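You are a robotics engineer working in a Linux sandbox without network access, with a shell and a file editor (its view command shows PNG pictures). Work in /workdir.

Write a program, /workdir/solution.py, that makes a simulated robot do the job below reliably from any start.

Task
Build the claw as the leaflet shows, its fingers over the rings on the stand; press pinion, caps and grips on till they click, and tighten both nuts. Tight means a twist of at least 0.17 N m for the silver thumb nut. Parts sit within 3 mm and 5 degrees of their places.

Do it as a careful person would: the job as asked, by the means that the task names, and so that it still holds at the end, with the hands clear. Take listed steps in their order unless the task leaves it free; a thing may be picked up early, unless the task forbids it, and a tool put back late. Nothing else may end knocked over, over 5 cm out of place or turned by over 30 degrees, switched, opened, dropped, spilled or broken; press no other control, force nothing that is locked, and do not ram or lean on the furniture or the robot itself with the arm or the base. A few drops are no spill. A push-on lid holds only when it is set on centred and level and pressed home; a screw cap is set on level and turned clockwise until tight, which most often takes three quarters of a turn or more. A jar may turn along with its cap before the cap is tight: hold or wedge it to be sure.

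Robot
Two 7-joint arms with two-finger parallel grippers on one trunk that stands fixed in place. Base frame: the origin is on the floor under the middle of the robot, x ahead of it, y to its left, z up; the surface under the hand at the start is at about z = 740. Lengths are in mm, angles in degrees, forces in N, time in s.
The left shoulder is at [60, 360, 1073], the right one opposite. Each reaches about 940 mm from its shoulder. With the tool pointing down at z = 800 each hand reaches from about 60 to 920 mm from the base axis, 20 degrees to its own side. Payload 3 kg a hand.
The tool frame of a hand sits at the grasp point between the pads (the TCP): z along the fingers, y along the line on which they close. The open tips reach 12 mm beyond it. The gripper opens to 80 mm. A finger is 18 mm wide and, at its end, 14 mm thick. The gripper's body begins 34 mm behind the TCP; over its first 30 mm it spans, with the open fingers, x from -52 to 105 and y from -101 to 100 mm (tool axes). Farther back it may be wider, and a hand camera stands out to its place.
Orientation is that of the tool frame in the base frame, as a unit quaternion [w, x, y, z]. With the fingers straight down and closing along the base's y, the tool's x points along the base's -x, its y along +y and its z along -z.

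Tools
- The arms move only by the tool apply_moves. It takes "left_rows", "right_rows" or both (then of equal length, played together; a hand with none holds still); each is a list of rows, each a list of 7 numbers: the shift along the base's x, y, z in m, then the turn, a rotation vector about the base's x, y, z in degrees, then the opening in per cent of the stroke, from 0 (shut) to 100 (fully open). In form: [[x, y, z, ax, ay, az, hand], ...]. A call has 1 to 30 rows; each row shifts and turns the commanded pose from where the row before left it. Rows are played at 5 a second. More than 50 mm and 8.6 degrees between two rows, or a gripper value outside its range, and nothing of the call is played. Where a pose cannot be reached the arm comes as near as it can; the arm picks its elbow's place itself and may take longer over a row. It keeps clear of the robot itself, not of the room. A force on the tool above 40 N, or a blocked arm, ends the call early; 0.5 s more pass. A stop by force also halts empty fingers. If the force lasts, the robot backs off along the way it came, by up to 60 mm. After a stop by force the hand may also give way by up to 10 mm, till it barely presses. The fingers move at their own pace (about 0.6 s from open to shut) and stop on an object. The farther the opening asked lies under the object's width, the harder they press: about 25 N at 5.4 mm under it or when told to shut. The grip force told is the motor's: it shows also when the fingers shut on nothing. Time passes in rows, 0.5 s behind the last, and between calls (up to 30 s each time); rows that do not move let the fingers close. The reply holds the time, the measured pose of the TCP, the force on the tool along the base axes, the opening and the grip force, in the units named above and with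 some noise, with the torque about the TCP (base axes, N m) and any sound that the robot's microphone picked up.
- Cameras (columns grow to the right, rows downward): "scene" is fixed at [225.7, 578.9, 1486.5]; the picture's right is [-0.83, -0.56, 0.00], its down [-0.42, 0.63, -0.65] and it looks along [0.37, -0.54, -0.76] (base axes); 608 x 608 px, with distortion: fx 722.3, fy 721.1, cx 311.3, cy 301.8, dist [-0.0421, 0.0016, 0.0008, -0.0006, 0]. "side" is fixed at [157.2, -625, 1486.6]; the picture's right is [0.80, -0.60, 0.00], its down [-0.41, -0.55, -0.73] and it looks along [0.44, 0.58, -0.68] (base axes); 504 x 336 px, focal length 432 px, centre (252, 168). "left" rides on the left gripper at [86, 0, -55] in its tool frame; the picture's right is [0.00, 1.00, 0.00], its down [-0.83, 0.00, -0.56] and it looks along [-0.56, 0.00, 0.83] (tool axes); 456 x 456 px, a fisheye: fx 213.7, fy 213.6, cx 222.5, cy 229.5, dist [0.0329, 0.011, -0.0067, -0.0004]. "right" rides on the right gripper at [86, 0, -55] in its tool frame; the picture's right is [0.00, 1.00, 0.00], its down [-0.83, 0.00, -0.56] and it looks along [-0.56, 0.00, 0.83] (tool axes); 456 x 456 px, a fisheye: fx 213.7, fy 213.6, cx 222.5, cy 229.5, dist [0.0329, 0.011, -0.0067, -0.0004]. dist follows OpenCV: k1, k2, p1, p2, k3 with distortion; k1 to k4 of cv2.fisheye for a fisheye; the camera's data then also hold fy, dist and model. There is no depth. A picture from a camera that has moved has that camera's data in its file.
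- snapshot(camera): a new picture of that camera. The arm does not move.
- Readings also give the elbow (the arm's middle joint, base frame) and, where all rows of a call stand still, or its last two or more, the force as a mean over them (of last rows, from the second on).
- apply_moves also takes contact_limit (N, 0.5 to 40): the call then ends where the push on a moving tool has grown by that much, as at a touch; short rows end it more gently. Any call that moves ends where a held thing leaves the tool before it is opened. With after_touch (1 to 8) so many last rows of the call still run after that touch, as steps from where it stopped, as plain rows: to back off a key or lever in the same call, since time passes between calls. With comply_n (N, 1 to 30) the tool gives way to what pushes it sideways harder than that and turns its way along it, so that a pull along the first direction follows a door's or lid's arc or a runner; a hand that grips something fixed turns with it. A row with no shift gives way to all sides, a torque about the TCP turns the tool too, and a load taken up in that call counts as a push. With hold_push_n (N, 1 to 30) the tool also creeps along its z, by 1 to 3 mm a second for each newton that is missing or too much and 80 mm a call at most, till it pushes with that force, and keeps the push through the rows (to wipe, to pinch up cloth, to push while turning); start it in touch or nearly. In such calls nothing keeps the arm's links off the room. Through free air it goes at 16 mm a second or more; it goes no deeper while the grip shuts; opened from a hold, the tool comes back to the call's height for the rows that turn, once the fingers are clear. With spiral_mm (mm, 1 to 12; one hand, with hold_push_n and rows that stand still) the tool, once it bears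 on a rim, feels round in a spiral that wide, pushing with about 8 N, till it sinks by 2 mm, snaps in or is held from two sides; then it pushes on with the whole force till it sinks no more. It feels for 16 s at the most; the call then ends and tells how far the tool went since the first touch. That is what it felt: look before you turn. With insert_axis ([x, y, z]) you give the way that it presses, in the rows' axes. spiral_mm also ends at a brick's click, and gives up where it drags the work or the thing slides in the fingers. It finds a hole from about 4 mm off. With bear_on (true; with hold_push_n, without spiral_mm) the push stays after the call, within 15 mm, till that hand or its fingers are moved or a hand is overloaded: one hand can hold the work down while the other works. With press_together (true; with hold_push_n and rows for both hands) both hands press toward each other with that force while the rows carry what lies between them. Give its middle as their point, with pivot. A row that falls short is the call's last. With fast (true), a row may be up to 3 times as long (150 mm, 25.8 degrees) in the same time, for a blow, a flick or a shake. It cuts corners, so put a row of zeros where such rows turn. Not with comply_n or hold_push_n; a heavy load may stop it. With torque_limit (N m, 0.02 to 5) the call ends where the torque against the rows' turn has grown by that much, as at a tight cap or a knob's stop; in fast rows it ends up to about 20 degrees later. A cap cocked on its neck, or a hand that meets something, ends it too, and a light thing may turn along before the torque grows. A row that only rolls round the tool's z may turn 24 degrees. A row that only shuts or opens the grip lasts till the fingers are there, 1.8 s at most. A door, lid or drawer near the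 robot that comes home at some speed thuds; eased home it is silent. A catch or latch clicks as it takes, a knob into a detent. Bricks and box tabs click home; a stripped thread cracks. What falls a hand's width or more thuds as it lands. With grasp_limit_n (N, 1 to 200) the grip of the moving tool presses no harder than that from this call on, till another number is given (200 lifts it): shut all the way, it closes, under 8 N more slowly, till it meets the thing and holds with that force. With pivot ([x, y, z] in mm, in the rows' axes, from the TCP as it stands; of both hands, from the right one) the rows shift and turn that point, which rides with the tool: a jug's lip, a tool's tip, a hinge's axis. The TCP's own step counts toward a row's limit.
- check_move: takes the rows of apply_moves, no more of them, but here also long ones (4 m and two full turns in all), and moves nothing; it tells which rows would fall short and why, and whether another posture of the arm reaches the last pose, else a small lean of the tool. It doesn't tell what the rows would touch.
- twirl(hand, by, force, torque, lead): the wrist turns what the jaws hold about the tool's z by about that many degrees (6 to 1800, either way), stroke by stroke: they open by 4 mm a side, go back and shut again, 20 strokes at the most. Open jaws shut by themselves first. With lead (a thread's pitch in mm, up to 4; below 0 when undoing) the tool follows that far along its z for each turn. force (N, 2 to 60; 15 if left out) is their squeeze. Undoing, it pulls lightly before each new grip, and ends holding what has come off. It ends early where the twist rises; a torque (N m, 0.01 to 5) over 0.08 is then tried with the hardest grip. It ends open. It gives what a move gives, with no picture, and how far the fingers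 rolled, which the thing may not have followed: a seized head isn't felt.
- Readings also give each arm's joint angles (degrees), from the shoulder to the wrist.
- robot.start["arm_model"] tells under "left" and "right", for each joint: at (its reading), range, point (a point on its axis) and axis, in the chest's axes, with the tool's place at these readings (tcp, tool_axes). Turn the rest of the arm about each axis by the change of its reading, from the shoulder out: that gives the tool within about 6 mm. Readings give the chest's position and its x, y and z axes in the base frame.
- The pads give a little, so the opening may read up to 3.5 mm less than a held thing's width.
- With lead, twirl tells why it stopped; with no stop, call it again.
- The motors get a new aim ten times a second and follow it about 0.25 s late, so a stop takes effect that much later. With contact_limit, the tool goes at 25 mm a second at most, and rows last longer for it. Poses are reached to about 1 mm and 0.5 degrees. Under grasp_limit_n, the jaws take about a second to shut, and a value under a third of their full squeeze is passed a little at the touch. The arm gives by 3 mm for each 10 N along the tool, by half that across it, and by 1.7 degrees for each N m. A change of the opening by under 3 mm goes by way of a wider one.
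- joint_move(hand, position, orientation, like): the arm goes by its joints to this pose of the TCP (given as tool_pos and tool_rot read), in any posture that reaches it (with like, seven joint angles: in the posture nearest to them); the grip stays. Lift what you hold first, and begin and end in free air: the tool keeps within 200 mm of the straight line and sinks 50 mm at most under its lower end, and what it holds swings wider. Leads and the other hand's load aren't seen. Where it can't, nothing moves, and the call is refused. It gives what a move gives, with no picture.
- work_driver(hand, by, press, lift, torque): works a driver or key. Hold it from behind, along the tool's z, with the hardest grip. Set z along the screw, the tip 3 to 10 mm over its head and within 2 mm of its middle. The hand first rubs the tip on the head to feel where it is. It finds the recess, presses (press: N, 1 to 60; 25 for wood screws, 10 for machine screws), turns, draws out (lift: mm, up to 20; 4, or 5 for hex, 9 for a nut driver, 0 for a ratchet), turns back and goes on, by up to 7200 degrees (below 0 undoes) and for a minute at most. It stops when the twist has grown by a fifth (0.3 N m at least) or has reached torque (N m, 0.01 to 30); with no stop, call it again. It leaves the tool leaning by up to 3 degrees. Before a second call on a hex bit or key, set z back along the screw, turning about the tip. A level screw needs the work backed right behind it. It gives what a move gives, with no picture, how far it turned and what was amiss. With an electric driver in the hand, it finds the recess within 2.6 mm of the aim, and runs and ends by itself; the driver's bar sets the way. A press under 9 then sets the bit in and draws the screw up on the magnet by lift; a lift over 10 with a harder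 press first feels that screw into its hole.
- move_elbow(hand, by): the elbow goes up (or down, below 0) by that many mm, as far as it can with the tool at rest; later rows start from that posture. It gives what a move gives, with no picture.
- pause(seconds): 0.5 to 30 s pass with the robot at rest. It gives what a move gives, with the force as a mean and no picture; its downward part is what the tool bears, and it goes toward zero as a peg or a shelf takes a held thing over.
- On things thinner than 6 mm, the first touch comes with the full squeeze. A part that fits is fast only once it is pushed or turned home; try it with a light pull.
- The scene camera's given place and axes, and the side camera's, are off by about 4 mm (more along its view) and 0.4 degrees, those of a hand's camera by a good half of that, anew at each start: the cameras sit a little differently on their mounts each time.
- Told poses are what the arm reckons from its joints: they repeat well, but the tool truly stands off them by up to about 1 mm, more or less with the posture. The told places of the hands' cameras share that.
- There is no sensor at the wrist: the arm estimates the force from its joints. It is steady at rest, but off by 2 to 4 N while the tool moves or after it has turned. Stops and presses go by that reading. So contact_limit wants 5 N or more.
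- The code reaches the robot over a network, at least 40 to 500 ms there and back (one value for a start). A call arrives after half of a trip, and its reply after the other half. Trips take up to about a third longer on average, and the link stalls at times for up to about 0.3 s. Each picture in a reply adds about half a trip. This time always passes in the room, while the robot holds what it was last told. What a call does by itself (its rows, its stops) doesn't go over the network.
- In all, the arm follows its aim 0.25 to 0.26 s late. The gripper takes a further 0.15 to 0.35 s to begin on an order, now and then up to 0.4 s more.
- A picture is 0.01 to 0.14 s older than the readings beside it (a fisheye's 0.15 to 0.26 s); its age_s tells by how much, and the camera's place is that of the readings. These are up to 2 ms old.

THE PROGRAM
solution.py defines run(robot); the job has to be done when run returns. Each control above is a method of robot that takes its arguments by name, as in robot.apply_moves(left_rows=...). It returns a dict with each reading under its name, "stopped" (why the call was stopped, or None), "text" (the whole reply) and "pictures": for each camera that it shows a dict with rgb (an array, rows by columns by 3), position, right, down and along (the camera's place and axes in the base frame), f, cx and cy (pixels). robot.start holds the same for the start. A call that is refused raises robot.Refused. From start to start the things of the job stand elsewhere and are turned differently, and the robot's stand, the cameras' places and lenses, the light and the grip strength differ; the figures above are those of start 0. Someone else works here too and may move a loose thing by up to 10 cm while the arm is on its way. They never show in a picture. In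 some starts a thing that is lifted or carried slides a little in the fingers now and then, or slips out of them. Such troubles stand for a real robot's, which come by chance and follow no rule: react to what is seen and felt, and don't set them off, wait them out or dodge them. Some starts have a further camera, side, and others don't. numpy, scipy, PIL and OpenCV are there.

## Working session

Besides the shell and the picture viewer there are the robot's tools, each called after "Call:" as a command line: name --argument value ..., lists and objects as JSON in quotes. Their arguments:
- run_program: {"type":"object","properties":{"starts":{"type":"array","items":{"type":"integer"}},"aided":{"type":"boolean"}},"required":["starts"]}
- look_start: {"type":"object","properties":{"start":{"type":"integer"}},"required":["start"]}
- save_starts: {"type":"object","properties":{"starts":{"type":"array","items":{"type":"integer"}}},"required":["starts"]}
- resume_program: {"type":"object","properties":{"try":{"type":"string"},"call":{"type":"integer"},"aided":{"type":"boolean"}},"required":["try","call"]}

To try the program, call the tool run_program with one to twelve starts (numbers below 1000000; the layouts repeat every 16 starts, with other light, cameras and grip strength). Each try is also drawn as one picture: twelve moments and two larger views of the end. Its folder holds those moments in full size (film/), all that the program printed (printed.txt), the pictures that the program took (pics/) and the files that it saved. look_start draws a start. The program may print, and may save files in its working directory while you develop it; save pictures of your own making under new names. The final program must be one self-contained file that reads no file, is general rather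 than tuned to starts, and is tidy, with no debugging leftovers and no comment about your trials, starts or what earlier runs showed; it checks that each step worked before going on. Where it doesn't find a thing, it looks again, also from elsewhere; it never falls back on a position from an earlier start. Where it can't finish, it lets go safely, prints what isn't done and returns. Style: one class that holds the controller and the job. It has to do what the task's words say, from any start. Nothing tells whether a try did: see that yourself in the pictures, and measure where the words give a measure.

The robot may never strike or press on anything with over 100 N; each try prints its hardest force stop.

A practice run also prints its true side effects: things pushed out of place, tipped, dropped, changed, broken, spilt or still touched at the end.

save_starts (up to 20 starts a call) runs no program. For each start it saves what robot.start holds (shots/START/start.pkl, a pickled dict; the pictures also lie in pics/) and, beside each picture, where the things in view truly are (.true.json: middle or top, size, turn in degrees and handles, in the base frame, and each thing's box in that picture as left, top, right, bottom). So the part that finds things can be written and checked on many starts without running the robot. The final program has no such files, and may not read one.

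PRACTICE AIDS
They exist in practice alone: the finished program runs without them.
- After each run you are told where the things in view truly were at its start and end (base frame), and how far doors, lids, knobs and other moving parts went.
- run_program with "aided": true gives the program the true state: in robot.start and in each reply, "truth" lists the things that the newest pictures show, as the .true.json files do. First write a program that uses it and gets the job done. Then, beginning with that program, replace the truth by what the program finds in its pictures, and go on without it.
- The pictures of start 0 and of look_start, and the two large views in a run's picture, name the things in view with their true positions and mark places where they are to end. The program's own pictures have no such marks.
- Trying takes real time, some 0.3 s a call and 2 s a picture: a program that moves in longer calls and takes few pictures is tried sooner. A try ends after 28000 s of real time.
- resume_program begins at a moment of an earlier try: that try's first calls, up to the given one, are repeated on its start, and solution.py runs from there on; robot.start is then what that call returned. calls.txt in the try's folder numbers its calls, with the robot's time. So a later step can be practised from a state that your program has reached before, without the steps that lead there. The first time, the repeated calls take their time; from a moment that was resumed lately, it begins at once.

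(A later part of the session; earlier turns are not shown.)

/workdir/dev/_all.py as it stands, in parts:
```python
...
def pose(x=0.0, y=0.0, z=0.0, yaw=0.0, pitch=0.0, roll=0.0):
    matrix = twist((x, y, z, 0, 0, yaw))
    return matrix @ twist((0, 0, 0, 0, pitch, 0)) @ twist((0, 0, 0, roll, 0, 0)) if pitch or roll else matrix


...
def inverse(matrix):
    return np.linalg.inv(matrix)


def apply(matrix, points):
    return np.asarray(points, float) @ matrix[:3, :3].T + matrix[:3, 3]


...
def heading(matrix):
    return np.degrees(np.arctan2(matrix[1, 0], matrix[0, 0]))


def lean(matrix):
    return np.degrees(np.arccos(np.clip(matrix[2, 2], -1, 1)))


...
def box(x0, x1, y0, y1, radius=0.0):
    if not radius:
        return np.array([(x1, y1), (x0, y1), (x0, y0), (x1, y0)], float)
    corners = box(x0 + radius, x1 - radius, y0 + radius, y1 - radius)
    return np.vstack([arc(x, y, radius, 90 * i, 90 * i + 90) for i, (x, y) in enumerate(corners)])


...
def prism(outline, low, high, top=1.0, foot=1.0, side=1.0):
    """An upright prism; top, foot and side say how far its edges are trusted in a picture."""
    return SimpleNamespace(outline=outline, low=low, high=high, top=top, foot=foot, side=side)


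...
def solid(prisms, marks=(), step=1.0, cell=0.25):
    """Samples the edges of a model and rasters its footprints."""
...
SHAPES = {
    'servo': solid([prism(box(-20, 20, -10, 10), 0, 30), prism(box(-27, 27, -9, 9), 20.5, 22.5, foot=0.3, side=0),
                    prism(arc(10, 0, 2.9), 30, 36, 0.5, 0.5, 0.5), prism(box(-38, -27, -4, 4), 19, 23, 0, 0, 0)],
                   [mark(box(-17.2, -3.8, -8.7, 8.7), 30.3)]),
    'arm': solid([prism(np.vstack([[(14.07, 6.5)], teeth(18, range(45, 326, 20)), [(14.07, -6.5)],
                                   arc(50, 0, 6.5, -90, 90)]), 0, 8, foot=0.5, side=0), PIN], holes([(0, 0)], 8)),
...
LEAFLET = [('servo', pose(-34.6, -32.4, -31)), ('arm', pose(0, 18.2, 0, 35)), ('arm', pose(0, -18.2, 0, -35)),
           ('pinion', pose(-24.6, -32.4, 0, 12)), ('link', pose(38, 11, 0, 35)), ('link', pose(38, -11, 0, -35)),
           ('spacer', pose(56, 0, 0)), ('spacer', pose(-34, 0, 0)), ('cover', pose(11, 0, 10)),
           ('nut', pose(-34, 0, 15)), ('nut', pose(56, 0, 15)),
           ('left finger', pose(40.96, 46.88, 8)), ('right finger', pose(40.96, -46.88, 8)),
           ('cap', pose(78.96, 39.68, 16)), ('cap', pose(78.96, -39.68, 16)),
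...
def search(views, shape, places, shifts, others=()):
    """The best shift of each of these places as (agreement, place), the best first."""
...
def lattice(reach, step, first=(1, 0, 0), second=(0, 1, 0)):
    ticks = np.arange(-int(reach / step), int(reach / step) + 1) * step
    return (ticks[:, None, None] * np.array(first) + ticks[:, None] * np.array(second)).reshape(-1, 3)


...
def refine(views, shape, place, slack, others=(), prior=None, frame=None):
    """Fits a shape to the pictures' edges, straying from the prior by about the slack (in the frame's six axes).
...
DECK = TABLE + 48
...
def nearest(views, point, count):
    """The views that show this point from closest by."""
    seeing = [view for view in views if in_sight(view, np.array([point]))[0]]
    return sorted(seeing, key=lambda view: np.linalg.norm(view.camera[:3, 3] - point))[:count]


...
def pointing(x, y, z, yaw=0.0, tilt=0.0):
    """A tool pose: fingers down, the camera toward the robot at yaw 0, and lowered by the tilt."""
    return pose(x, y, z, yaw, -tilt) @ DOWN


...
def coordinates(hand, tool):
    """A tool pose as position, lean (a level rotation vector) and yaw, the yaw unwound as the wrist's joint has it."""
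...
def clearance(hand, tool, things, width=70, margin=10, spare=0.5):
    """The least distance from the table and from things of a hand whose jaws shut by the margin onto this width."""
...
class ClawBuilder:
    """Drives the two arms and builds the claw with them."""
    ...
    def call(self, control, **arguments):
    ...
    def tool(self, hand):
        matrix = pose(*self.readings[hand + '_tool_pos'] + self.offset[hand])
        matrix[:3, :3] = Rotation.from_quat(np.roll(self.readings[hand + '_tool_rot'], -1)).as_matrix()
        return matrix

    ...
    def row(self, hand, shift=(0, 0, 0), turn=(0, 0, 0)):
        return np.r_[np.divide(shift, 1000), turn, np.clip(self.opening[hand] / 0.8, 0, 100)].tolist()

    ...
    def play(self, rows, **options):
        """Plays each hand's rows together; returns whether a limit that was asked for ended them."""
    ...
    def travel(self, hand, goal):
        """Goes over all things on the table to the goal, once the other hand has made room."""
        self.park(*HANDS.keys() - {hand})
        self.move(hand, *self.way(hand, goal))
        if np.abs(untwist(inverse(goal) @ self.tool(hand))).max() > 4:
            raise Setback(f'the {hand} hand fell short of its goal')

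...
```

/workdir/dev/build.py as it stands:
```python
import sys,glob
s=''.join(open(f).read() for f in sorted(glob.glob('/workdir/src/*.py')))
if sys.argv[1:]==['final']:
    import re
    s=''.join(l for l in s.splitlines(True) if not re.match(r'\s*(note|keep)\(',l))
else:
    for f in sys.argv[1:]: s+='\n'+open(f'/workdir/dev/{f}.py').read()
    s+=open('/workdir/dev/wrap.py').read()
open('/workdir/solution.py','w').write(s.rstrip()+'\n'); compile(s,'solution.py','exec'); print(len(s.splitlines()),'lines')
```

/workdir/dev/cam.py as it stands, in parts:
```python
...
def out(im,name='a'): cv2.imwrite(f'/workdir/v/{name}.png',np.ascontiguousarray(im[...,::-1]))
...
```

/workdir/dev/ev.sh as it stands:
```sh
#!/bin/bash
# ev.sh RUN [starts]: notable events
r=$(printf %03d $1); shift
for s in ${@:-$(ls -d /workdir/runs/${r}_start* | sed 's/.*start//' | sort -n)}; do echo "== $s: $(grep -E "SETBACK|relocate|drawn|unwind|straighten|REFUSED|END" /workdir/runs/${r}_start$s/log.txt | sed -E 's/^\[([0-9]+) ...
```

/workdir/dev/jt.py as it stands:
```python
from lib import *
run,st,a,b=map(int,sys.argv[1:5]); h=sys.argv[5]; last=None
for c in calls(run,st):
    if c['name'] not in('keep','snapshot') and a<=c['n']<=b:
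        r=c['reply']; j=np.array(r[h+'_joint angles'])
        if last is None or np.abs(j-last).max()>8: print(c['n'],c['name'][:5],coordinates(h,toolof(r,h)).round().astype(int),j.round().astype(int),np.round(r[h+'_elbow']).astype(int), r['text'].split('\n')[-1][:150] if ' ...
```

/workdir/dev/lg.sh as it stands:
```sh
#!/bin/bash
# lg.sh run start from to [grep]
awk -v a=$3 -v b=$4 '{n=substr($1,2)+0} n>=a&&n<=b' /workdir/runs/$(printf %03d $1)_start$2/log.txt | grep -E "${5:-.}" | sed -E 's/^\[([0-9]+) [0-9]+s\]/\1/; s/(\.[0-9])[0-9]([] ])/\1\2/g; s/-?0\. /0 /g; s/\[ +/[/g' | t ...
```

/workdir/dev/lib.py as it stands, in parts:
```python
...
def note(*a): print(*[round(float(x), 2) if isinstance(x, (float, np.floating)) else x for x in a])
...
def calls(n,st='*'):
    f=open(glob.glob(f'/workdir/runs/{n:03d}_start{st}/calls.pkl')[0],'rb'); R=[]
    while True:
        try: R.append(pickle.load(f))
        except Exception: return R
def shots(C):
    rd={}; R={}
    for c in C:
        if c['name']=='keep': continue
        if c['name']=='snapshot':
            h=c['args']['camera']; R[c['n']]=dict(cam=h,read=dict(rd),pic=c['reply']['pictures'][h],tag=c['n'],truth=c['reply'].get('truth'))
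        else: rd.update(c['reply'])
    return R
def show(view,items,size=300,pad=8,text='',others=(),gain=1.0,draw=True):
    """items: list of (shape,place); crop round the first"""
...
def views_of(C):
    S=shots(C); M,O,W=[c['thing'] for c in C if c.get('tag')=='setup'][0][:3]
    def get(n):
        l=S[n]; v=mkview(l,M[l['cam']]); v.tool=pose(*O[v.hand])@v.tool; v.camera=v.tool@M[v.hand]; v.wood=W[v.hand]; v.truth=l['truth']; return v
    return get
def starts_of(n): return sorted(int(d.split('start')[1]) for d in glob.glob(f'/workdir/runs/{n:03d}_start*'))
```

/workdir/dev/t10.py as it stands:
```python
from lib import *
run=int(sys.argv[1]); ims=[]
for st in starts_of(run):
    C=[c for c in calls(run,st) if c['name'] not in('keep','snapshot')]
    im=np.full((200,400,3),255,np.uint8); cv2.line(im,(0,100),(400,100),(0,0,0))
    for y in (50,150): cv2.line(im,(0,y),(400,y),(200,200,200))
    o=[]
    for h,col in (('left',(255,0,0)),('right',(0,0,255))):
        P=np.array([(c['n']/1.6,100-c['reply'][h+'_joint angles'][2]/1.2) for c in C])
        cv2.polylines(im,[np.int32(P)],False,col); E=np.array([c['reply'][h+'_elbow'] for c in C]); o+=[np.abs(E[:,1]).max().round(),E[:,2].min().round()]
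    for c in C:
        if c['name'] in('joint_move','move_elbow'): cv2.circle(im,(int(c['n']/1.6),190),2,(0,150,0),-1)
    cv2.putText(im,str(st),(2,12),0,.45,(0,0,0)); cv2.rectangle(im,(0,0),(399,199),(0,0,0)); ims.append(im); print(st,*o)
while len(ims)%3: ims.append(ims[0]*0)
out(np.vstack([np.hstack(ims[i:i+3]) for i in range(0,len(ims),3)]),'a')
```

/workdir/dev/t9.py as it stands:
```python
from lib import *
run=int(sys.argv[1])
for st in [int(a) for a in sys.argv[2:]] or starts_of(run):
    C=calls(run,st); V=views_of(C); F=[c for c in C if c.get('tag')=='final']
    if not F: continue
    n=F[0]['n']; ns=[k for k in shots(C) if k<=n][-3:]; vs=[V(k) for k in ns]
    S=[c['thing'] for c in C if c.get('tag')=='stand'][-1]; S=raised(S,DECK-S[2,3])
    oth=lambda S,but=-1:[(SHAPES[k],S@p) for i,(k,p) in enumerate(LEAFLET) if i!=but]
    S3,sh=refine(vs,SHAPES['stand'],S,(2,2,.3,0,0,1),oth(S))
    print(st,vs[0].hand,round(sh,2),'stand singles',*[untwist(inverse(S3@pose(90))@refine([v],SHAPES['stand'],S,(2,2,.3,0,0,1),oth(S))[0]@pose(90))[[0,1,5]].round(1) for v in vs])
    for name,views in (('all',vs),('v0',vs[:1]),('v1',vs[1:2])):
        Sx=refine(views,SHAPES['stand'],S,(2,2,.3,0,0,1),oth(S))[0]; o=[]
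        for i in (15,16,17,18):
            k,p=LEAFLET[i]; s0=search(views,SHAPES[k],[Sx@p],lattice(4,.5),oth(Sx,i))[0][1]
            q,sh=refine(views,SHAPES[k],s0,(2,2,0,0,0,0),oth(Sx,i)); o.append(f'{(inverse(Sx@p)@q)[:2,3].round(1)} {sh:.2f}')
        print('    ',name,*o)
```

View /workdir/v/a.png

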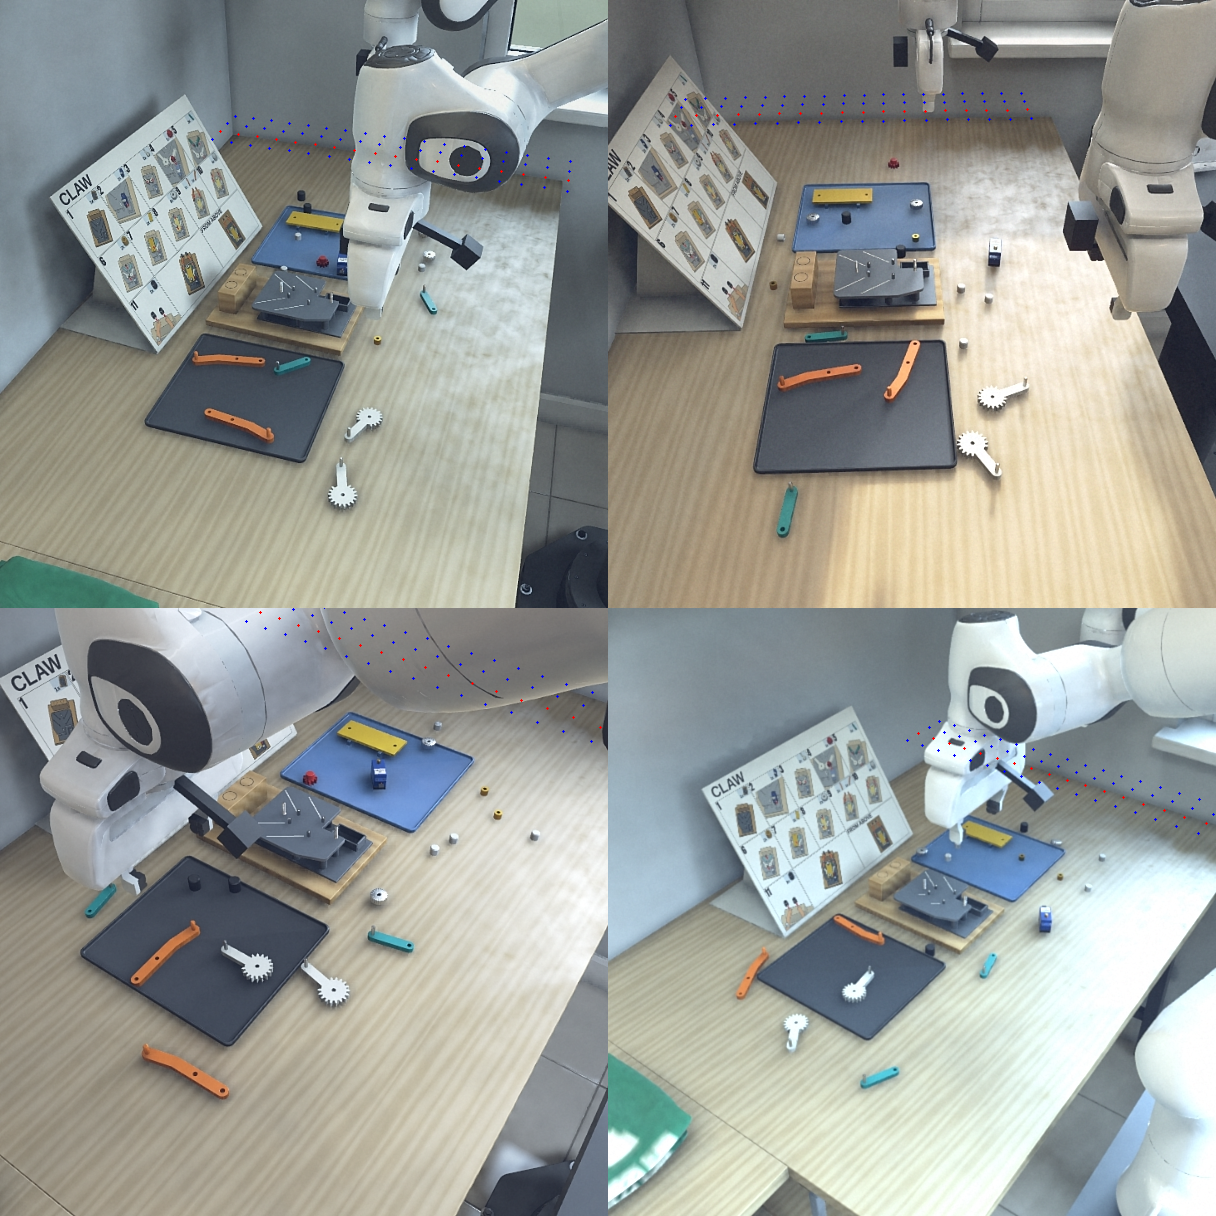

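```bash
cd /workdir/dev
cat > x4.py <<'EOF'
def run(robot):
    b = ClawBuilder(robot)
    def say(t, h, r=None):
        note(t, coordinates(h, b.tool(h)).round(1), np.round(b.readings[h + '_joint angles']), np.round(b.readings[h + '_elbow']), r['text'].split('\n')[-1][:200] if r else '', r['stopped'] if r else '')
    def up(h, by=300):
        try: say(f'elbow {by}', h, b.call('move_elbow', hand=h, by=by))
        except Setback as e: note(e)
    h = 'right'
    for goal in (pointing(660, 0, 870, 150), pointing(470, -20, 870, 90), pointing(555, -268, 870, 48), pointing(760, 40, 880, 30, 20), pointing(420, -200, 870, 0), pointing(480, -400, 1000)):
        b.travel(h, goal); say('at', h)
        up(h); up(h, -15); up(h); 
        b.play({h: [b.row(h)] * 3}); say('rest', h)
    b.travel(h, pointing(660, 0, 870, 150)); up(h, -90)
    b.travel(h, pointing(470, -20, 870, 90)); say('at', h)
    b.travel(h, pointing(480, -250, 1000)); say('flipped', h)
    up(h); up(h)
    b.travel(h, pointing(660, 0, 900, 0)); say('at', h); up(h)
    r = b.call('joint_move', hand=h, position=list(b.readings[h + '_tool_pos']), orientation=list(b.readings[h + '_tool_rot']), like=list(robot.start[h + '_joint angles'])); say('jm', h, r)
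EOF
python build.py x4
cat > t11.py <<'EOF'
from lib import *
for run,st in ((10,4),(12,20),(13,20)):
    C=calls(run,st); V=views_of(C); s=[c['thing'] for c in C if c.get('tag')=='setup'][0]
    Lf=s[5]@pose(roll=-90); print(Lf[:3,3],heading(Lf),apply(inverse(Lf),(892,-292,740)))
vs=nearest([V(n) for n in list(shots(C))[:12]],np.array((892,-292,745.)),3)
out(np.hstack([show(v,[(SHAPES['cover'],pose(900,-280,760)),(SHAPES['leaflet'],s[5])],size=420,pad=30) for v in vs]),'a')
EOF
python t11.py
```

```text
1750 lines
[825.73 -42.14 740.  ] 0.5 [  64.09 -250.43    0.  ]
[827.04 -43.21 740.  ] 0.0 [  64.96 -248.79    0.  ]
[827.17 -47.37 740.  ] 0.0 [  64.83 -244.63    0.  ]
```

Call:
run_program --starts '[0]' --aided true

```text
start 0: the program ran to its end; ended at 94 s after 40 calls; force stops 0; side effects: none; picture: runs/014_start0/film.png
truly, at the start (base frame, mm): claw body middle [698.0, -59.0, 775.0], turned -91.0 degrees; blue servo middle [656.0, -244.0, 762.0], turned -143.0 degrees; geared arm middle [513.0, 133.0, 752.0], turned -103.0 degrees; straight link middle [845.0, 188.0, 752.0], turned -171.0 degrees; left claw finger middle [703.0, 211.0, 755.0], turned -169.0 degrees; short brass spacer middle [464.0, -282.0, 745.0], turned -92.0 degrees; geared arm middle [612.0, 162.0, 756.0], turned -90.0 degrees; straight link middle [477.0, 28.0, 752.0], turned -78.0 degrees; right claw finger middle [575.0, 326.0, 751.0], turned -99.0 degrees; short brass spacer middle [506.0, -322.0, 745.0], turned -94.0 degrees; claw cover middle [722.0, -334.0, 754.0], turned -90.0 degrees; red pinion middle [751.0, -189.0, 752.0], turned 159.0 degrees; push-on cap middle [651.0, -440.0, 746.0], turned 2.0 degrees; push-on cap middle [398.0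, -269.0, 746.0], turned 110.0 degrees; rubber grip middle [753.0, 95.0, 753.0], turned 88.0 degrees; silver thumb nut middle [636.0, -377.0, 750.0], turned -107.0 degrees
truly, at the end (base frame, mm): claw body middle [698.0, -59.0, 775.0], turned -91.0 degrees; blue servo middle [656.0, -244.0, 762.0], turned -143.0 degrees; geared arm middle [513.0, 133.0, 752.0], turned -103.0 degrees; straight link middle [845.0, 188.0, 752.0], turned -171.0 degrees; left claw finger middle [703.0, 211.0, 755.0], turned -169.0 degrees; short brass spacer middle [464.0, -282.0, 745.0], turned -92.0 degrees; geared arm middle [612.0, 162.0, 756.0], turned -90.0 degrees; straight link middle [477.0, 28.0, 752.0], turned -78.0 degrees; right claw finger middle [575.0, 326.0, 751.0], turned -99.0 degrees; short brass spacer middle [506.0, -322.0, 745.0], turned -94.0 degrees; claw cover middle [722.0, -334.0, 754.0], turned -90.0 degrees; red pinion middle [751.0, -189.0, 752.0], turned 159.0 degrees; push-on cap middle [651.0, -440.0, 746.0], turned 2.0 degrees; push-on cap middle [398.0, -269.0, 746.0], turned 110.0 degrees; rubber grip middle [753.0, 95.0, 753.0], turned 88.0 degrees; silver thumb nut middle [636.0, -377.0, 750.0], turned -107.0 degrees
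```

```bash
cd /workdir; sed -E 's/chest axes.*\]\]//; s/\. / /g' runs/014_start0/log.txt | tr -s ' ' | cut -c1-260
```

```text
[2 8s] at [659.4 0.9 870.7 0.1 -0 150.1] [ 14 42 20 90 -17 51 -109.] [ 313 -266 1257.] 
[3 10s] elbow 300 [659.4 0.7 870.7 0.1 -0 150 ] [ 28 40 4 91 -3 50 -117.] [ 292 -232 1263.] None
[4 12s] elbow -15 [659.5 0.5 870.6 -0 -0.1 150.1] [ 10 43 25 90 -22 52 -107.] [ 319 -277 1254.] None
[5 13s] elbow 300 [659.2 0.9 870.6 0.1 -0 150.1] [ 16 41 18 90 -15 51 -110.] [ 310 -261 1259.] None
[6 14s] rest [659.2 0.8 870.5 0.1 -0 150.1] [ 16 41 18 90 -15 51 -110.] [ 310 -261 1259.] 
[7 18s] at [470 -20.4 869.6 -0.1 0.2 89.7] [ 29 16 10 131 -5 33 -46.] [ 199 -266 1354.] 
[8 19s] elbow 300 [470 -20.4 869.6 -0.1 0.2 89.7] [ 29 16 10 131 -5 33 -46.] [ 199 -266 1354.] None
[9 21s] elbow -15 [470.2 -20.5 869.7 -0.1 0.1 89.7] [ -5 23 44 130 -27 37 -32.] [ 241 -320 1342.] None
[10 23s] elbow 300 [470 -20.6 869.5 -0.1 0.2 89.7] [ 3 20 35 130 -20 35 -36.] [ 228 -302 1347.] None
[11 24s] rest [470 -20.4 869.7 -0.1 0.2 89.7] [ 3 20 35 130 -20 35 -36.] [ 228 -302 1347.] 
[12 28s] at [ 555.2 -268.5 870.1 -0.2 0.1 48.1] [-13 13 22 137 -10 32 -30.] [ 210 -362 1363.] 
[13 29s] elbow 300 [ 555.2 -268.5 870 -0.2 0.1 48.1] [-13 13 22 137 -10 32 -30.] [ 211 -362 1363.] None
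[14 30s] elbow -15 [ 555.3 -268.5 870 -0.2 0.1 48.1] [-42 20 50 136 -28 35 -18.] [ 220 -418 1352.] None
[15 32s] elbow 300 [ 555.1 -268.5 870 -0.2 0.2 48.2] [-34 17 42 136 -21 33 -22.] [ 216 -397 1357.] None
[16 33s] rest [ 555.1 -268.3 870 -0.2 0.2 48.1] [-34 17 42 136 -22 33 -22.] [ 216 -397 1357.] 
[17 37s] at [759.6 40.8 880 10.1 -17.7 30 ] [ 11 54 26 75 -32 36 16.] [ 347 -267 1198.] 
[18 38s] elbow 300 [761 40.8 879.6 10.1 -17.6 30 ] [ 13 54 22 75 -28 36 14.] [ 344 -260 1199.] None
[19 40s] elbow -15 [761.3 40.7 880 10 -17.8 29.9] [ 7 56 32 74 -40 38 19.] [ 355 -280 1189.] None
[20 41s] elbow 300 [760.8 40.4 879.6 10.2 -17.6 30 ] [ 17 52 17 76 -21 34 11.] [ 338 -249 1204.] None
[21 43s] rest [760.7 40.5 879.6 10.1 -17.7 30 ] [ 17 52 17 76 -21 34 11.] [ 338 -249 1204.] 
[22 47s] at [ 419.9 -200.1 869.6 0 -0 0.1] [ 5 -2 20 158 2 25 23.] [ 123 -327 1392.] 
[23 48s] elbow 300 [ 419.8 -200.1 869.6 0 -0 0.1] [ 5 -2 20 158 2 25 23.] [ 123 -327 1392.] None
[24 51s] elbow -15 [ 419.6 -199.9 869.8 0 -0 0.1] [-56 -14 85 156 30 28 3.] [ 90 -258 1382.] None
[25 52s] elbow 300 [ 419.7 -199.9 869.7 0 -0 0.1] [-52 -9 80 157 20 26 9.] [ 102 -282 1387.] None
[26 53s] rest [ 419.7 -199.9 869.8 0 -0 0.1] [-52 -9 80 157 21 26 9.] [ 102 -282 1387.] 
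[27 57s] at [ 479.7 -400.5 1000.2 0 -0 0.1] [-50 -22 44 147 20 51 -21.] [ 62 -274 1388.] 
[28 58s] elbow 300 [ 480.2 -399.6 1000.1 -0.1 -0 0.1] [-41 -20 35 147 15 50 -17.] [ 59 -296 1393.] None
[29 60s] elbow -15 [ 480.2 -399.7 1000.1 0 -0 0.1] [-56 -25 51 146 24 52 -24.] [ 66 -254 1382.] None
[30 62s] elbow 300 [ 480.2 -400.2 1000.5 0 -0 0 ] [-28 -17 22 147 9 49 -12.] [ 55 -322 1397.] None
[31 63s] rest [ 480.2 -399.9 1000.6 0 -0 0.1] [-28 -17 22 147 9 49 -12.] [ 55 -322 1397.] 
[33 71s] elbow -90 [660.3 -1.1 868.7 -0 -0.1 149.7] [-18 72 73 86 -70 75 -87.] [ 377 -379 1148.] None
[34 75s] at [469.9 -20.5 870.5 0 0.2 89.8] [-34 58 77 125 -68 63 -8.] [ 334 -449 1227.] 
[35 79s] flipped [ 480 -249.2 1000.4 -0.1 -0 0 ] [-89 47 108 142 -49 67 51.] [ 142 -570 1309.] 
[36 81s] elbow 300 [ 479.5 -249.3 1000.6 -0.1 -0 -0 ] [-127 18 142 145 -14 50 26.] [ 80 -419 1394.] None
[37 83s] elbow 300 [ 479.5 -249.3 1000.7 -0.1 -0 -0 ] [-147 15 162 145 -6 49 20.] [ 70 -385 1399.] None
[38 87s] at [660.2 0.2 899.1 -0.1 -0 0 ] [-118 -45 141 89 31 58 14.] [ 233 -148 1252.] 
[39 88s] elbow 300 [660.3 0 899.1 -0.2 -0 0 ] [-130 -40 156 90 18 54 21.] [ 253 -181 1267.] None
[40 94s] jm [660 0.1 899.1 -0.2 -0.1 -0.1] [31 37 0 90 -0 52 31.] [ 280 -228 1275.] None
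[40 94s] cpu 0.28
```

View /workdir/v/a.png

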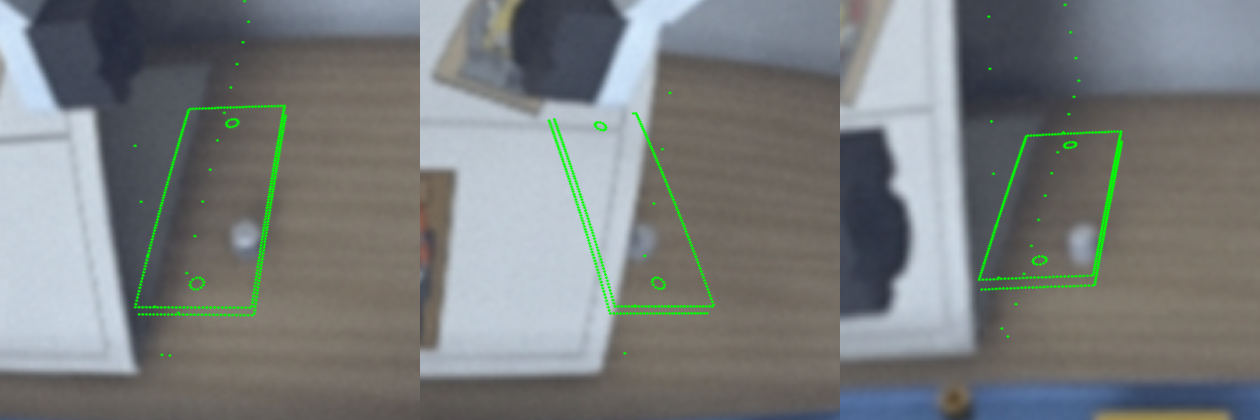

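```bash
cd /workdir/dev; cat > t11.py <<'EOF'
from lib import *
ims=[]
for st in starts_of(13):
    C=calls(13,st); V=views_of(C); s=[c['thing'] for c in C if c.get('tag')=='setup'][0]
    Lf=s[5]@pose(roll=-90); vs=[V(n) for n in list(shots(C))[:12]]; o=[]
    for hw in (208,210,212):
        sh=solid([prism(box(0,200,-hw,hw),-1,0,foot=0,side=0)],step=4,cell=1)
        t=time.time()
        sc,p=search(vs,sh,[Lf@pose(pitch=-a) for a in (56,57,58,59,60)],lattice(10,1))[0]
        p,share=refine(vs,sh,p,(3,3,0,0,1,1),frame=Lf); d=inverse(Lf)@p
        o.append(f'{d[:2,3].round(1)} {heading(d):.1f} {lean(p):.1f} {share:.2f} |')
    print(st,p[:2,3].round(),*o,round(time.time()-t,1))
EOF
python t11.py; ./lg.sh 13 24 478 525 "pick|held|built|over2|entry|stand|shut" | cut -c1-100| head -22; ./lg.sh 13 27 240 400 "twist|built nut" | sed 's/True/T/g; s/False/F/g' | cut -c1-60 | tr '\n' ';'; ./lg.sh 13 16 34 46; grep -h twist ../runs/013*/log.txt | sed 's/True/T/g; s/False/F/g; s/, //g' | awk '{print $4}' | awk '{ if (length($0)<=length(p)) print p; p=$0} END {print p}' | tr '\n' ' '
```

```text
16 [851. -77.] [ 1.2 -3.9] 0.5 62.5 0.53 | [ 1.2 -1.4] 0.5 62.6 0.60 | [ 1.2 -2.7] 0.6 61.7 0.57 | 0.4
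17 [855. -45.] [ 0.6 -0.1] -0.0 65.3 0.54 | [ 0.6 -1.1] -0.1 63.1 0.58 | [ 0.6 -2.9] -0.0 62.3 0.57 | 0.4
18 [826.  89.] [ 1.3 -1.2] -0.2 62.3 0.45 | [1.3 0.8] -0.2 63.2 0.49 | [1.4 2.8] -0.2 62.3 0.47 | 0.4
20 [828. -47.] [0.5 4. ] 0.3 64.9 0.59 | [0.5 2.7] 0.3 62.4 0.63 | [0.5 0.7] 0.3 62.1 0.59 | 0.4
21 [847.  57.] [1.7 0. ] 0.3 64.1 0.55 | [1.7 1. ] 0.3 63.0 0.56 | [1.7 3.3] 0.3 62.5 0.53 | 0.4
23 [840.  62.] [ 0.3 -2.7] 0.0 61.9 0.60 | [ 0.3 -0.6] 0.1 63.0 0.64 | [0.3 1.4] 0.0 62.1 0.61 | 0.3
24 [890.   9.] [1.3 0.7] 0.1 62.1 0.56 | [1.3 2.7] 0.1 62.5 0.61 | [1.3 1.2] 0.1 61.2 0.57 | 0.5
25 [894. -10.] [ 1.4 -3.5] 0.1 61.0 0.55 | [1.3 0.6] 0.1 63.2 0.56 | [1.4 0. ] 0.1 60.9 0.57 | 0.5
26 [945.  42.] [ 1.5 -0.6] -0.4 65.4 0.46 | [1.5 0.9] -0.5 63.7 0.49 | [1.6 2.9] -0.4 63.9 0.45 | 0.4
27 [893. -60.] [ 2.1 -0.1] 0.1 64.1 0.54 | [2.1 0.5] 0.1 63.3 0.60 | [ 2.1 -1.4] 0.1 62.6 0.57 | 0.3
28 [905. -31.] [2.3 1.7] 0.0 59.5 0.63 | [ 2.1 -1.6] 0.0 63.5 0.68 | [ 2.1 -3. ] 0.1 62.5 0.64 | 0.7
31 [845.  74.] [ 1.1 -0.4] 0.1 62.9 0.52 | [ 1.1 -0.7] 0.0 63.0 0.50 | [ 1.1 -4.1] 0.1 61.7 0.50 | 0.4
479 pick grip right cost 24.5 at [804. -281. 744.] grasp [0 0 19.7] tool [-35. -4. 96.] open 10 10
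485 shut [-0.4 0.5 0.1 0.1 0.2 0.5] w 15.5
488 held [0 -0.0 -0.2 0.0 0.0 0.0] 0.5 w 15.5
488 stand [0.3 -1.1 0.2] z 0.0 0.42
488 built left finger [0.9 -0.7 0 -0.8] 0.4
490 over2 [-0.2 -0.2 16.1 -0.1 0.1 0.0]
491 entry [-0.1 -0.7 14.5 -0.2 0.1 0.0] above 3.51
493 held [-0.0 0.0 -0.2 -0.0 0.0 -0.0] 0.5 w 15.5
493 stand [-0.0 -0.3 0.1] z 0.0 0.47
493 built left finger [2.5 -3.6 0 0.6] 0.35
495 over2 [-0.1 -0.8 16.5 0.0 0.2 -0.3 ]
496 entry [0.0 -1.2 14.5 -0.1 0.1 -0.2] above 3.55
498 held [-0.0 0 -0.3 0.0 0.0 0.0] 0.5 w 15.5
498 stand [0.1 0.6 -0.2] z -0.0 0.44
498 built left finger [2.7 -3.1 0 0.5] 0.49
500 over2 [-0.2 0.0 16.5 -0.1 -0.2 0.0]
501 entry [0 0.3 14.6 -0.2 -0.2 0.0] above 3.63
503 held [0.0 0.0 -0.3 -0.0 0.0 -0.0] 0.5 w 15.5
503 stand [-0.0 -0.7 0.1] z 0.1 0.4
503 built left finger [2.7 -3.1 0 0.3] 0.5
505 over2 [-0.9 -0.0 16.8 0.1 0.2 0.1 ]
506 entry [-0.6 -0.8 14.2 0.1 -0.2 0.1] above 3.29
260 twist [F] 158.2 [-34.4 -0.7 32.7];263 twist [F, F] 118.6 [-34.4 -0.3 32.7];266 twist [F, F, F] 78.5 [-33.8 -0.8 32.7];269 twist [F, F, F, T] 56.6 [-33.7 -0.7 32.7];272 twist [F, F, F, T, F] 17.2 [-34.3 -0.8 32.7];275 twist [F, F, F, T, F, F] -22.7 [-34.4 -0.8 32.7];278 built nut [-0.0 -0.0 -0.4 0 ] 0.77;283 twist [T] 192.0 [-33.6 -0.0 31.4];286 twist [T, T] 175.9 [-33.8 -0.2 31.4];289 twist [T, T, T] 174.8 [-34. -0.2 31.4];292 twist [T, T, T, T] 146.1 [-34.6 0.1 31.5];295 built nut [-0.1 0.0 -0.6 0 ] 0.65;314 built nut [-0.1 0.0 3.6 0 ] 0.72;351 twist [T] 159.4 [56.1 -0.4 32.9];354 twist [T, F] 120.1 [55.9 -1.0 33.0];357 twist [T, F, F] 80.0 [55.6 -0.5 32.8];360 twist [T, F, F, T] 62.9 [55.6 -0.5 32.7];363 twist [T, F, F, T, F] 23.1 [55.8 -0.5 32.6];366 twist [T, F, F, T, F, F] -16.8 [56.0 -0.5 32.7];369 twist [T, F, F, T, F, F, T] -26.8 [55.3 -0.3 32.7];372 twist [T,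 F, F, T, F, F, T, F] -66.3 [55.2 -0.1 32.8];375 built nut [-0.1 0.1 -0.7 0 ] 0.63;380 twist [F] 154.4 [56.0 0.2 32.2];383 twist [F, T] 146.0 [55.5 0.4 32.2];386 twist [F, T, T] 144.1 [55.3 0.5 32.2];389 twist [F, T, T, F] 104.3 [55.6 0.3 32.3];392 twist [F, T, T, F, T] 83.5 [55.6 0.5 32.3];395 twist [F, T, T, F, T, F] 43.9 [55.9 0.5 32.2];398 twist [F, T, T, F, T, F, F] 3.7 [56.1 0.3 32.0];34 mount right [1.5 1.4 -2.2 0.0 0.3 -0.1] offset [0.7 -0.7 0.3]
34 stock 740.0
34 found pinion [750 -189. 744.] 0.2 0.2 lean 0.0
34 ===== 0 servo
34 pick servo right cost 7.0 at [659. -249. 744.] grasp [13. 0 33.] tool [0 0 -53.] open 10 2.4
37 loose [-0.0 0.1 0 0 0 0.5 ] 0.4 0.39
39 loose [-0.1 -0.0 0 0 0 -0.2] 0.5 0.46
41 shut [-0.3 -0.4 -0.4 0.1 0.3 -0.1] w 19.4
44 held [-0.2 0.0 0.1 0.0 0.4 0 ] 0.6 w 19.4
44 stand [0.2 -0.2 -0.0] z -0.1 0.67
44 SETBACK the servo has slid too far in the jaws
[TTFTT] [TTTFT] [FTFTTFT] [TTTT] [TTFTT] [FTTTT] [FTTTT] [TTTT] [TTTT] [FTTTT] [TTFTFT] [TTTT] [TTTT] [TTTT] [TTTT] [TTTT] [TTFTT] [TTFTT] [FFFTFF] [TTTT] [TFFTFFTF] [FTTFTFFT] [TTTT] [TTTT] [FTTTT] [TTFTT] 
```

```bash
cd /workdir/dev; python - <<'EOF'
from lib import *
S=pose(650,0,DECK)
for yaw in (0,180):
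  print([ (dx,dy,round(float(clearance('right',S@LEAFLET[0][1]@pointing(13+dx,dy,33,yaw),[(SHAPES['stand'],S)],20,1)),1)) for dx in (-3,-2,-1,-.5,0,.5,1,2,3,5,7) for dy in (0,.5)])
EOF
grep -h " pick " ../runs/01[23]*/log.txt | sed -E 's/^.*pick //; s/grasp \[[^]]*\]//; s/ 7[45].\.\]/]/; s/\.\s/ /g' | awk '{for(i=1;i<=NF;i++) if($i=="cost" && $(i+1)>14) print}' | tr -s ' ' | sort | cut -c1-90; ./lg.sh 13 31 34 68 | cut -c1-110;  ./lg.sh 13 26 119 135 | cut -c1-110
```

```text
[(-3, 0, -1.4), (-3, 0.5, -1.5), (-2, 0, -2.1), (-2, 0.5, -2.5), (-1, 0, -2.1), (-1, 0.5, -2.5), (-0.5, 0, -1.8), (-0.5, 0.5, -2.0), (0, 0, -1.4), (0, 0.5, -1.5), (0.5, 0, -1.0), (0.5, 0.5, -1.0), (1, 0, -0.5), (1, 0.5, -0.5), (2, 0, 0.5), (2, 0.5, -0.5), (3, 0, 0.5), (3, 0.5, -0.5), (5, 0, 0.5), (5, 0.5, -0.5), (7, 0, -1.4), (7, 0.5, -1.4)]
[(-3, 0, -1.4), (-3, 0.5, -1.5), (-2, 0, -2.1), (-2, 0.5, -2.5), (-1, 0, -2.1), (-1, 0.5, -2.5), (-0.5, 0, -1.8), (-0.5, 0.5, -2.0), (0, 0, -1.4), (0, 0.5, -1.5), (0.5, 0, -1.0), (0.5, 0.5, -1.0), (1, 0, -0.5), (1, 0.5, -0.5), (2, 0, 0.5), (2, 0.5, -0.5), (3, 0, 0.5), (3, 0.5, -0.5), (5, 0, 0.5), (5, 0.5, -0.5), (7, 0, -1.4), (7, 0.5, -1.4)]
arm left cost 23.2 at [484 57.] tool [-20 0 -91.] open 10 10
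arm left cost 24.36 at [484 57.] tool [-15 0 -91.] open 10 6
cap left cost 19.78 at [570 -64.] tool [ 25 3 -84.] open 6 10
cap right cost 25.83 at [781 -64.] tool [20 -2 84.] open 6 10
cap right cost 27.59 at [ 676 -114 ] tool [ 30 3 -84.] open 6 10
grip right cost 14.02 at [ 841 -156 ] tool [ 4 -20 12.] open 10 10
grip right cost 16.76 at [ 835 -335 ] tool [-22 -13 120.] open 10 10
grip right cost 24.53 at [ 804 -281 ] tool [-35 -4 96.] open 10 10
grip right cost 26.42 at [ 617 -230 ] tool [ 18 -24 36.] open 10 10
left finger left cost 14.32 at [698 296.] tool [ 0 -0 7.] open 10 10
left finger left cost 16.59 at [892 225.] tool [ 0 0 -197.] open 10 10
left finger left cost 17.29 at [891 224.] tool [ 0 0 -196.] open 10 10
link left cost 15.29 at [690 181.] tool [ -0 -0 -18.] open 10 10
link left cost 18.97 at [778 261.] tool [ -0 -0 -53.] open 10 10
link left cost 18.97 at [778 261.] tool [ -0 -0 -53.] open 10 10
link left cost 19.17 at [691 181.] tool [ -0 -0 -78.] open 10 10
link left cost 19.18 at [754 191.] tool [ -0 -0 -78.] open 10 10
link left cost 19.71 at [840 212.] tool [-15 -2 -81.] open 10 10
nut right cost 14.71 at [ 809 -221 ] tool [ -6 -10 179.] open 10 10
pinion left cost 18.11 at [886 167.] tool [ -9 -18 -25.] open 10 10
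pinion left cost 19.22 at [886 167.] tool [ 5 -19 -165.] open 10 10
pinion left cost 23.31 at [888 168.] tool [-10 -23 -23.] open 10 10
right finger left cost 23.33 at [788 170.] tool [ -0 -0 -65.] open 10 10
servo right cost 25.67 at [ 939 -274 ] tool [ 7 -29 194.] open 10 10
servo right cost 25.69 at [ 939 -274 ] tool [ 7 -29 194.] open 10 10
servo right cost 35.58 at [ 415 -119 ] tool [ 4 -30 7.] open 10 10
servo right cost 42.69 at [ 895 -218 ] tool [ 11 -23 26.] open 6 10
spacer left cost 26.86 at [789 137.] tool [ 7 -4 12.] open 10 10
spacer right cost 14.25 at [ 750 -398 ] tool [ 25 3 -84.] open 6 10
spacer right cost 15.15 at [ 839 -100 ] tool [ 19 -17 48.] open 10 10
spacer right cost 16.12 at [869 -80.] tool [ 5 -24 192.] open 10 10
spacer right cost 16.49 at [869 -80.] tool [ 5 -24 192.] open 10 10
spacer right cost 23.1 at [839 -99.] tool [-10 -23 156.] open 3.6 10
34 mount right [-3.2 0.2 -0.5 0.0 0.5 -0.3] offset [0.3 -0.0 0.2]
34 stock 740.0
34 found pinion [714. -114. 744.] 0.2 0.2 lean 0.0
34 ===== 0 servo
34 pick servo right cost 7.8 at [384. -169. 740.] grasp [13. 0 33.] tool [0 0 78.] open 10 2.4
36 loose [-0.9 2.2 0 0 0 0.0] 0.7 0.65
38 loose [0.2 -0.1 0 0 0 0.0] 0.7 0.64
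40 shut [-0.0 0.1 0.2 0.1 -0.0 0.1] w 19.2
42 STOPPED stopped in row 11 (right hand): the held thing left the tool; the commanded pose is now the measure
42 SETBACK stopped in row 11 (right hand): the held thing left the tool; the commanded pose is now the measure
49 stock {'servo': 1} 740.0
49 found servo [415. -119. 750.] 0.5 0.4 lean 90.0
49 ===== 0 servo
49 relocate inf
49 pick servo right cost 35.5 at [415. -119. 750.] grasp [0 -8.9 6.7] tool [4. -30 7.] open 10 10
51 loose [1.1 0 0.9 0 -0.1 0 ] 0.5 0.24
53 loose [0.0 0 -1. 0 -0.1 0 ] 0.4 0.22
55 shut [0.9 -0.7 0.2 -0.2 0.3 0.1] w 39.5
58 put down [423. -7. 748.] lean 12.5 above -0.49
60 pick servo right cost 6.3 at [423. -7. 740.] grasp [13. 0 33.] tool [0 0 45.] open 10 2.4
62 loose [1.6 7.3 0 0 0 3.5] 0.2 0.15
66 stock {'servo': 1} 740.0
66 found servo [417. 3. 740.] 0.6 0.5 lean 0.0
66 SETBACK the servo is not where it was seen
66 ===== 0 servo
66 pick servo left cost 6.1 at [417. 3. 740.] grasp [13. 0 33.] tool [0 0 -120.] open 10 2.4
119 down [0.2 0.0 0.1 -0.2 0.1 0.2] False
122 stand [0 0.1 0.1] z 0.3 0.66
122 built arm [-0.0 -0.0 0 0.1 ] 0.72
122 ===== 3 pinion
122 pick pinion left cost 19.2 at [886. 167. 744.] grasp [0 0 23.6] tool [5. -19. -165.] open 10 10
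124 loose [1.8 0.6 0 0 0 9.8] 0.3 0.31
126 loose [-0.0 0.1 0 0 0 0.1] 0.3 0.26
127 SETBACK the jaws met something beside the pinion
128 ===== 3 pinion
128 pick pinion left cost 23.3 at [888. 168. 744.] grasp [0 0 26.1] tool [-10 -23. -23.] open 10 10
130 loose [0.1 0.4 0 0 0 -1.1] 0.3 0.33
132 loose [0.5 -0.3 0 0 0 0.1] 0.3 0.3
134 shut [0.7 0.1 -0.0 0.1 -0.2 -0.1] w 12.2
```

```bash
cd /workdir/dev; grep -h "found" ../runs/01[23]*/log.txt | grep -v refound | sed -E 's/^\[([0-9]+) [0-9]+s\]/\1/; s/found//; s/\. / /g' | tr -s ' ' | sort -k2,2 | tr '\n' ';'; echo; python - <<'EOF'
from lib import *
import collections
D=collections.defaultdict(list)
for run in (12,13):
    for st in starts_of(run):
        for c in calls(run,st):
            if c.get('tag') in('loose','held','built'): D[c['tag'],c['thing'][0]].append(c['thing'][-1])
for k in sorted(D): print(k,len(D[k]),np.sort(D[k])[:7],np.median(D[k]).round(2))
EOF
```

```text
63 arm [453 260 740.] 0.71 0.7 lean 0.0;79 arm [475 200 740.] 0.76 0.75 lean 0.0;439 cap [ 698 -179 744.] 0.59 0.58 lean 0.0;450 cap [502 -75 740.] 0.49 0.49 lean 0.0;361 left finger [644 253 744.] 0.81 0.8 lean 0.0;34 nut [ 546 -186 741.] 0.59 0.58 lean 12.41;34 nut [ 583 -298 741.] 0.65 0.63 lean 14.0;34 pinion [ 585 -145 744.] 0.27 0.25 lean 0.0;34 pinion [ 585 -145 744.] 0.27 0.25 lean 0.0;34 pinion [ 653 -367 740.] 0.25 0.24 lean 0.0;34 pinion [ 653 -367 740.] 0.27 0.26 lean 0.0;34 pinion [ 680 -417 740.] 0.23 0.22 lean 0.0;34 pinion [ 680 -417 740.] 0.25 0.25 lean 0.0;34 pinion [ 714 -113 744.] 0.28 0.26 lean 0.0;34 pinion [ 714 -114 744.] 0.27 0.25 lean 0.0;34 pinion [ 718 -106 744.] 0.29 0.23 lean 0.0;34 pinion [ 718 -106 744.] 0.29 0.23 lean 0.0;34 pinion [ 750 -189 744.] 0.29 0.27 lean 0.0;34 pinion [509 66 740.] 0.3 0.28 lean 0.0;34 pinion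 [886 167 744.] 0.19 0.18 lean 0.0;34 pinion [886 167 744.] 0.2 0.2 lean 0.0;34 servo [ 592 -280 744.] 0.29 0.25 lean 0.0;40 servo [ 585 -300 744.] 0.45 0.42 lean 0.0;43 servo [ 653 -161 744.] 0.4 0.37 lean 0.0;49 servo [ 415 -119 750.] 0.51 0.41 lean 90.0;66 servo [417 3 740.] 0.6 0.56 lean 0.0;186 spacer [ 607 -140 740.] 0.8 0.75 lean 0.0;
('built', 'arm') 179 [0.59 0.59 0.6  0.61 0.62 0.64 0.64] 0.77
('built', 'cover') 24 [0.59 0.6  0.61 0.62 0.62 0.63 0.63] 0.65
('built', 'left finger') 196 [0.35 0.4  0.46 0.49 0.5  0.53 0.53] 0.65
('built', 'link') 126 [0.38 0.39 0.41 0.42 0.42 0.42 0.43] 0.58
('built', 'nut') 170 [0.34 0.35 0.36 0.47 0.48 0.49 0.49] 0.59
('built', 'right finger') 150 [0.53 0.53 0.54 0.55 0.56 0.57 0.58] 0.66
('built', 'servo') 53 [0.32 0.35 0.39 0.4  0.41 0.42 0.43] 0.55
('built', 'spacer') 48 [0.29 0.29 0.33 0.33 0.34 0.35 0.35] 0.46
('held', 'arm') 49 [0.31 0.34 0.41 0.43 0.48 0.49 0.49] 0.67
('held', 'cap') 47 [0.28 0.38 0.41 0.42 0.43 0.47 0.47] 0.54
('held', 'cover') 26 [0.53 0.55 0.56 0.59 0.59 0.61 0.65] 0.68
('held', 'grip') 31 [0.49 0.49 0.53 0.53 0.53 0.54 0.54] 0.57
('held', 'left finger') 14 [0.52 0.58 0.58 0.58 0.65 0.68 0.7 ] 0.72
('held', 'link') 48 [0.59 0.61 0.61 0.62 0.62 0.62 0.63] 0.68
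('held', 'nut') 37 [0.14 0.49 0.49 0.5  0.51 0.52 0.55] 0.6
('held', 'pinion') 29 [0.3  0.37 0.43 0.44 0.46 0.46 0.47] 0.52
('held', 'right finger') 12 [0.59 0.63 0.65 0.69 0.7  0.74 0.74] 0.74
('held', 'servo') 40 [0.45 0.46 0.47 0.47 0.48 0.49 0.49] 0.54
('held', 'spacer') 48 [0.51 0.54 0.56 0.58 0.58 0.59 0.6 ] 0.7
('loose', 'arm') 98 [0.04 0.06 0.59 0.6  0.63 0.63 0.64] 0.75
('loose', 'cap') 115 [0.08 0.09 0.33 0.36 0.37 0.38 0.4 ] 0.55
('loose', 'cover') 48 [0.72 0.74 0.75 0.75 0.76 0.76 0.76] 0.79
('loose', 'grip') 46 [0.29 0.33 0.36 0.38 0.41 0.41 0.44] 0.73
('loose', 'left finger') 30 [0.05 0.6  0.63 0.63 0.63 0.65 0.66] 0.75
('loose', 'link') 110 [0.6  0.61 0.62 0.63 0.63 0.63 0.64] 0.73
('loose', 'nut') 87 [0.29 0.3  0.37 0.4  0.42 0.43 0.46] 0.62
('loose', 'pinion') 50 [0.31 0.33 0.33 0.33 0.33 0.34 0.34] 0.44
('loose', 'right finger') 31 [0.59 0.63 0.66 0.68 0.68 0.69 0.69] 0.74
('loose', 'servo') 64 [0.05 0.22 0.24 0.37 0.38 0.4  0.42] 0.56
('loose', 'spacer') 110 [0.03 0.46 0.47 0.48 0.49 0.49 0.51] 0.74
```

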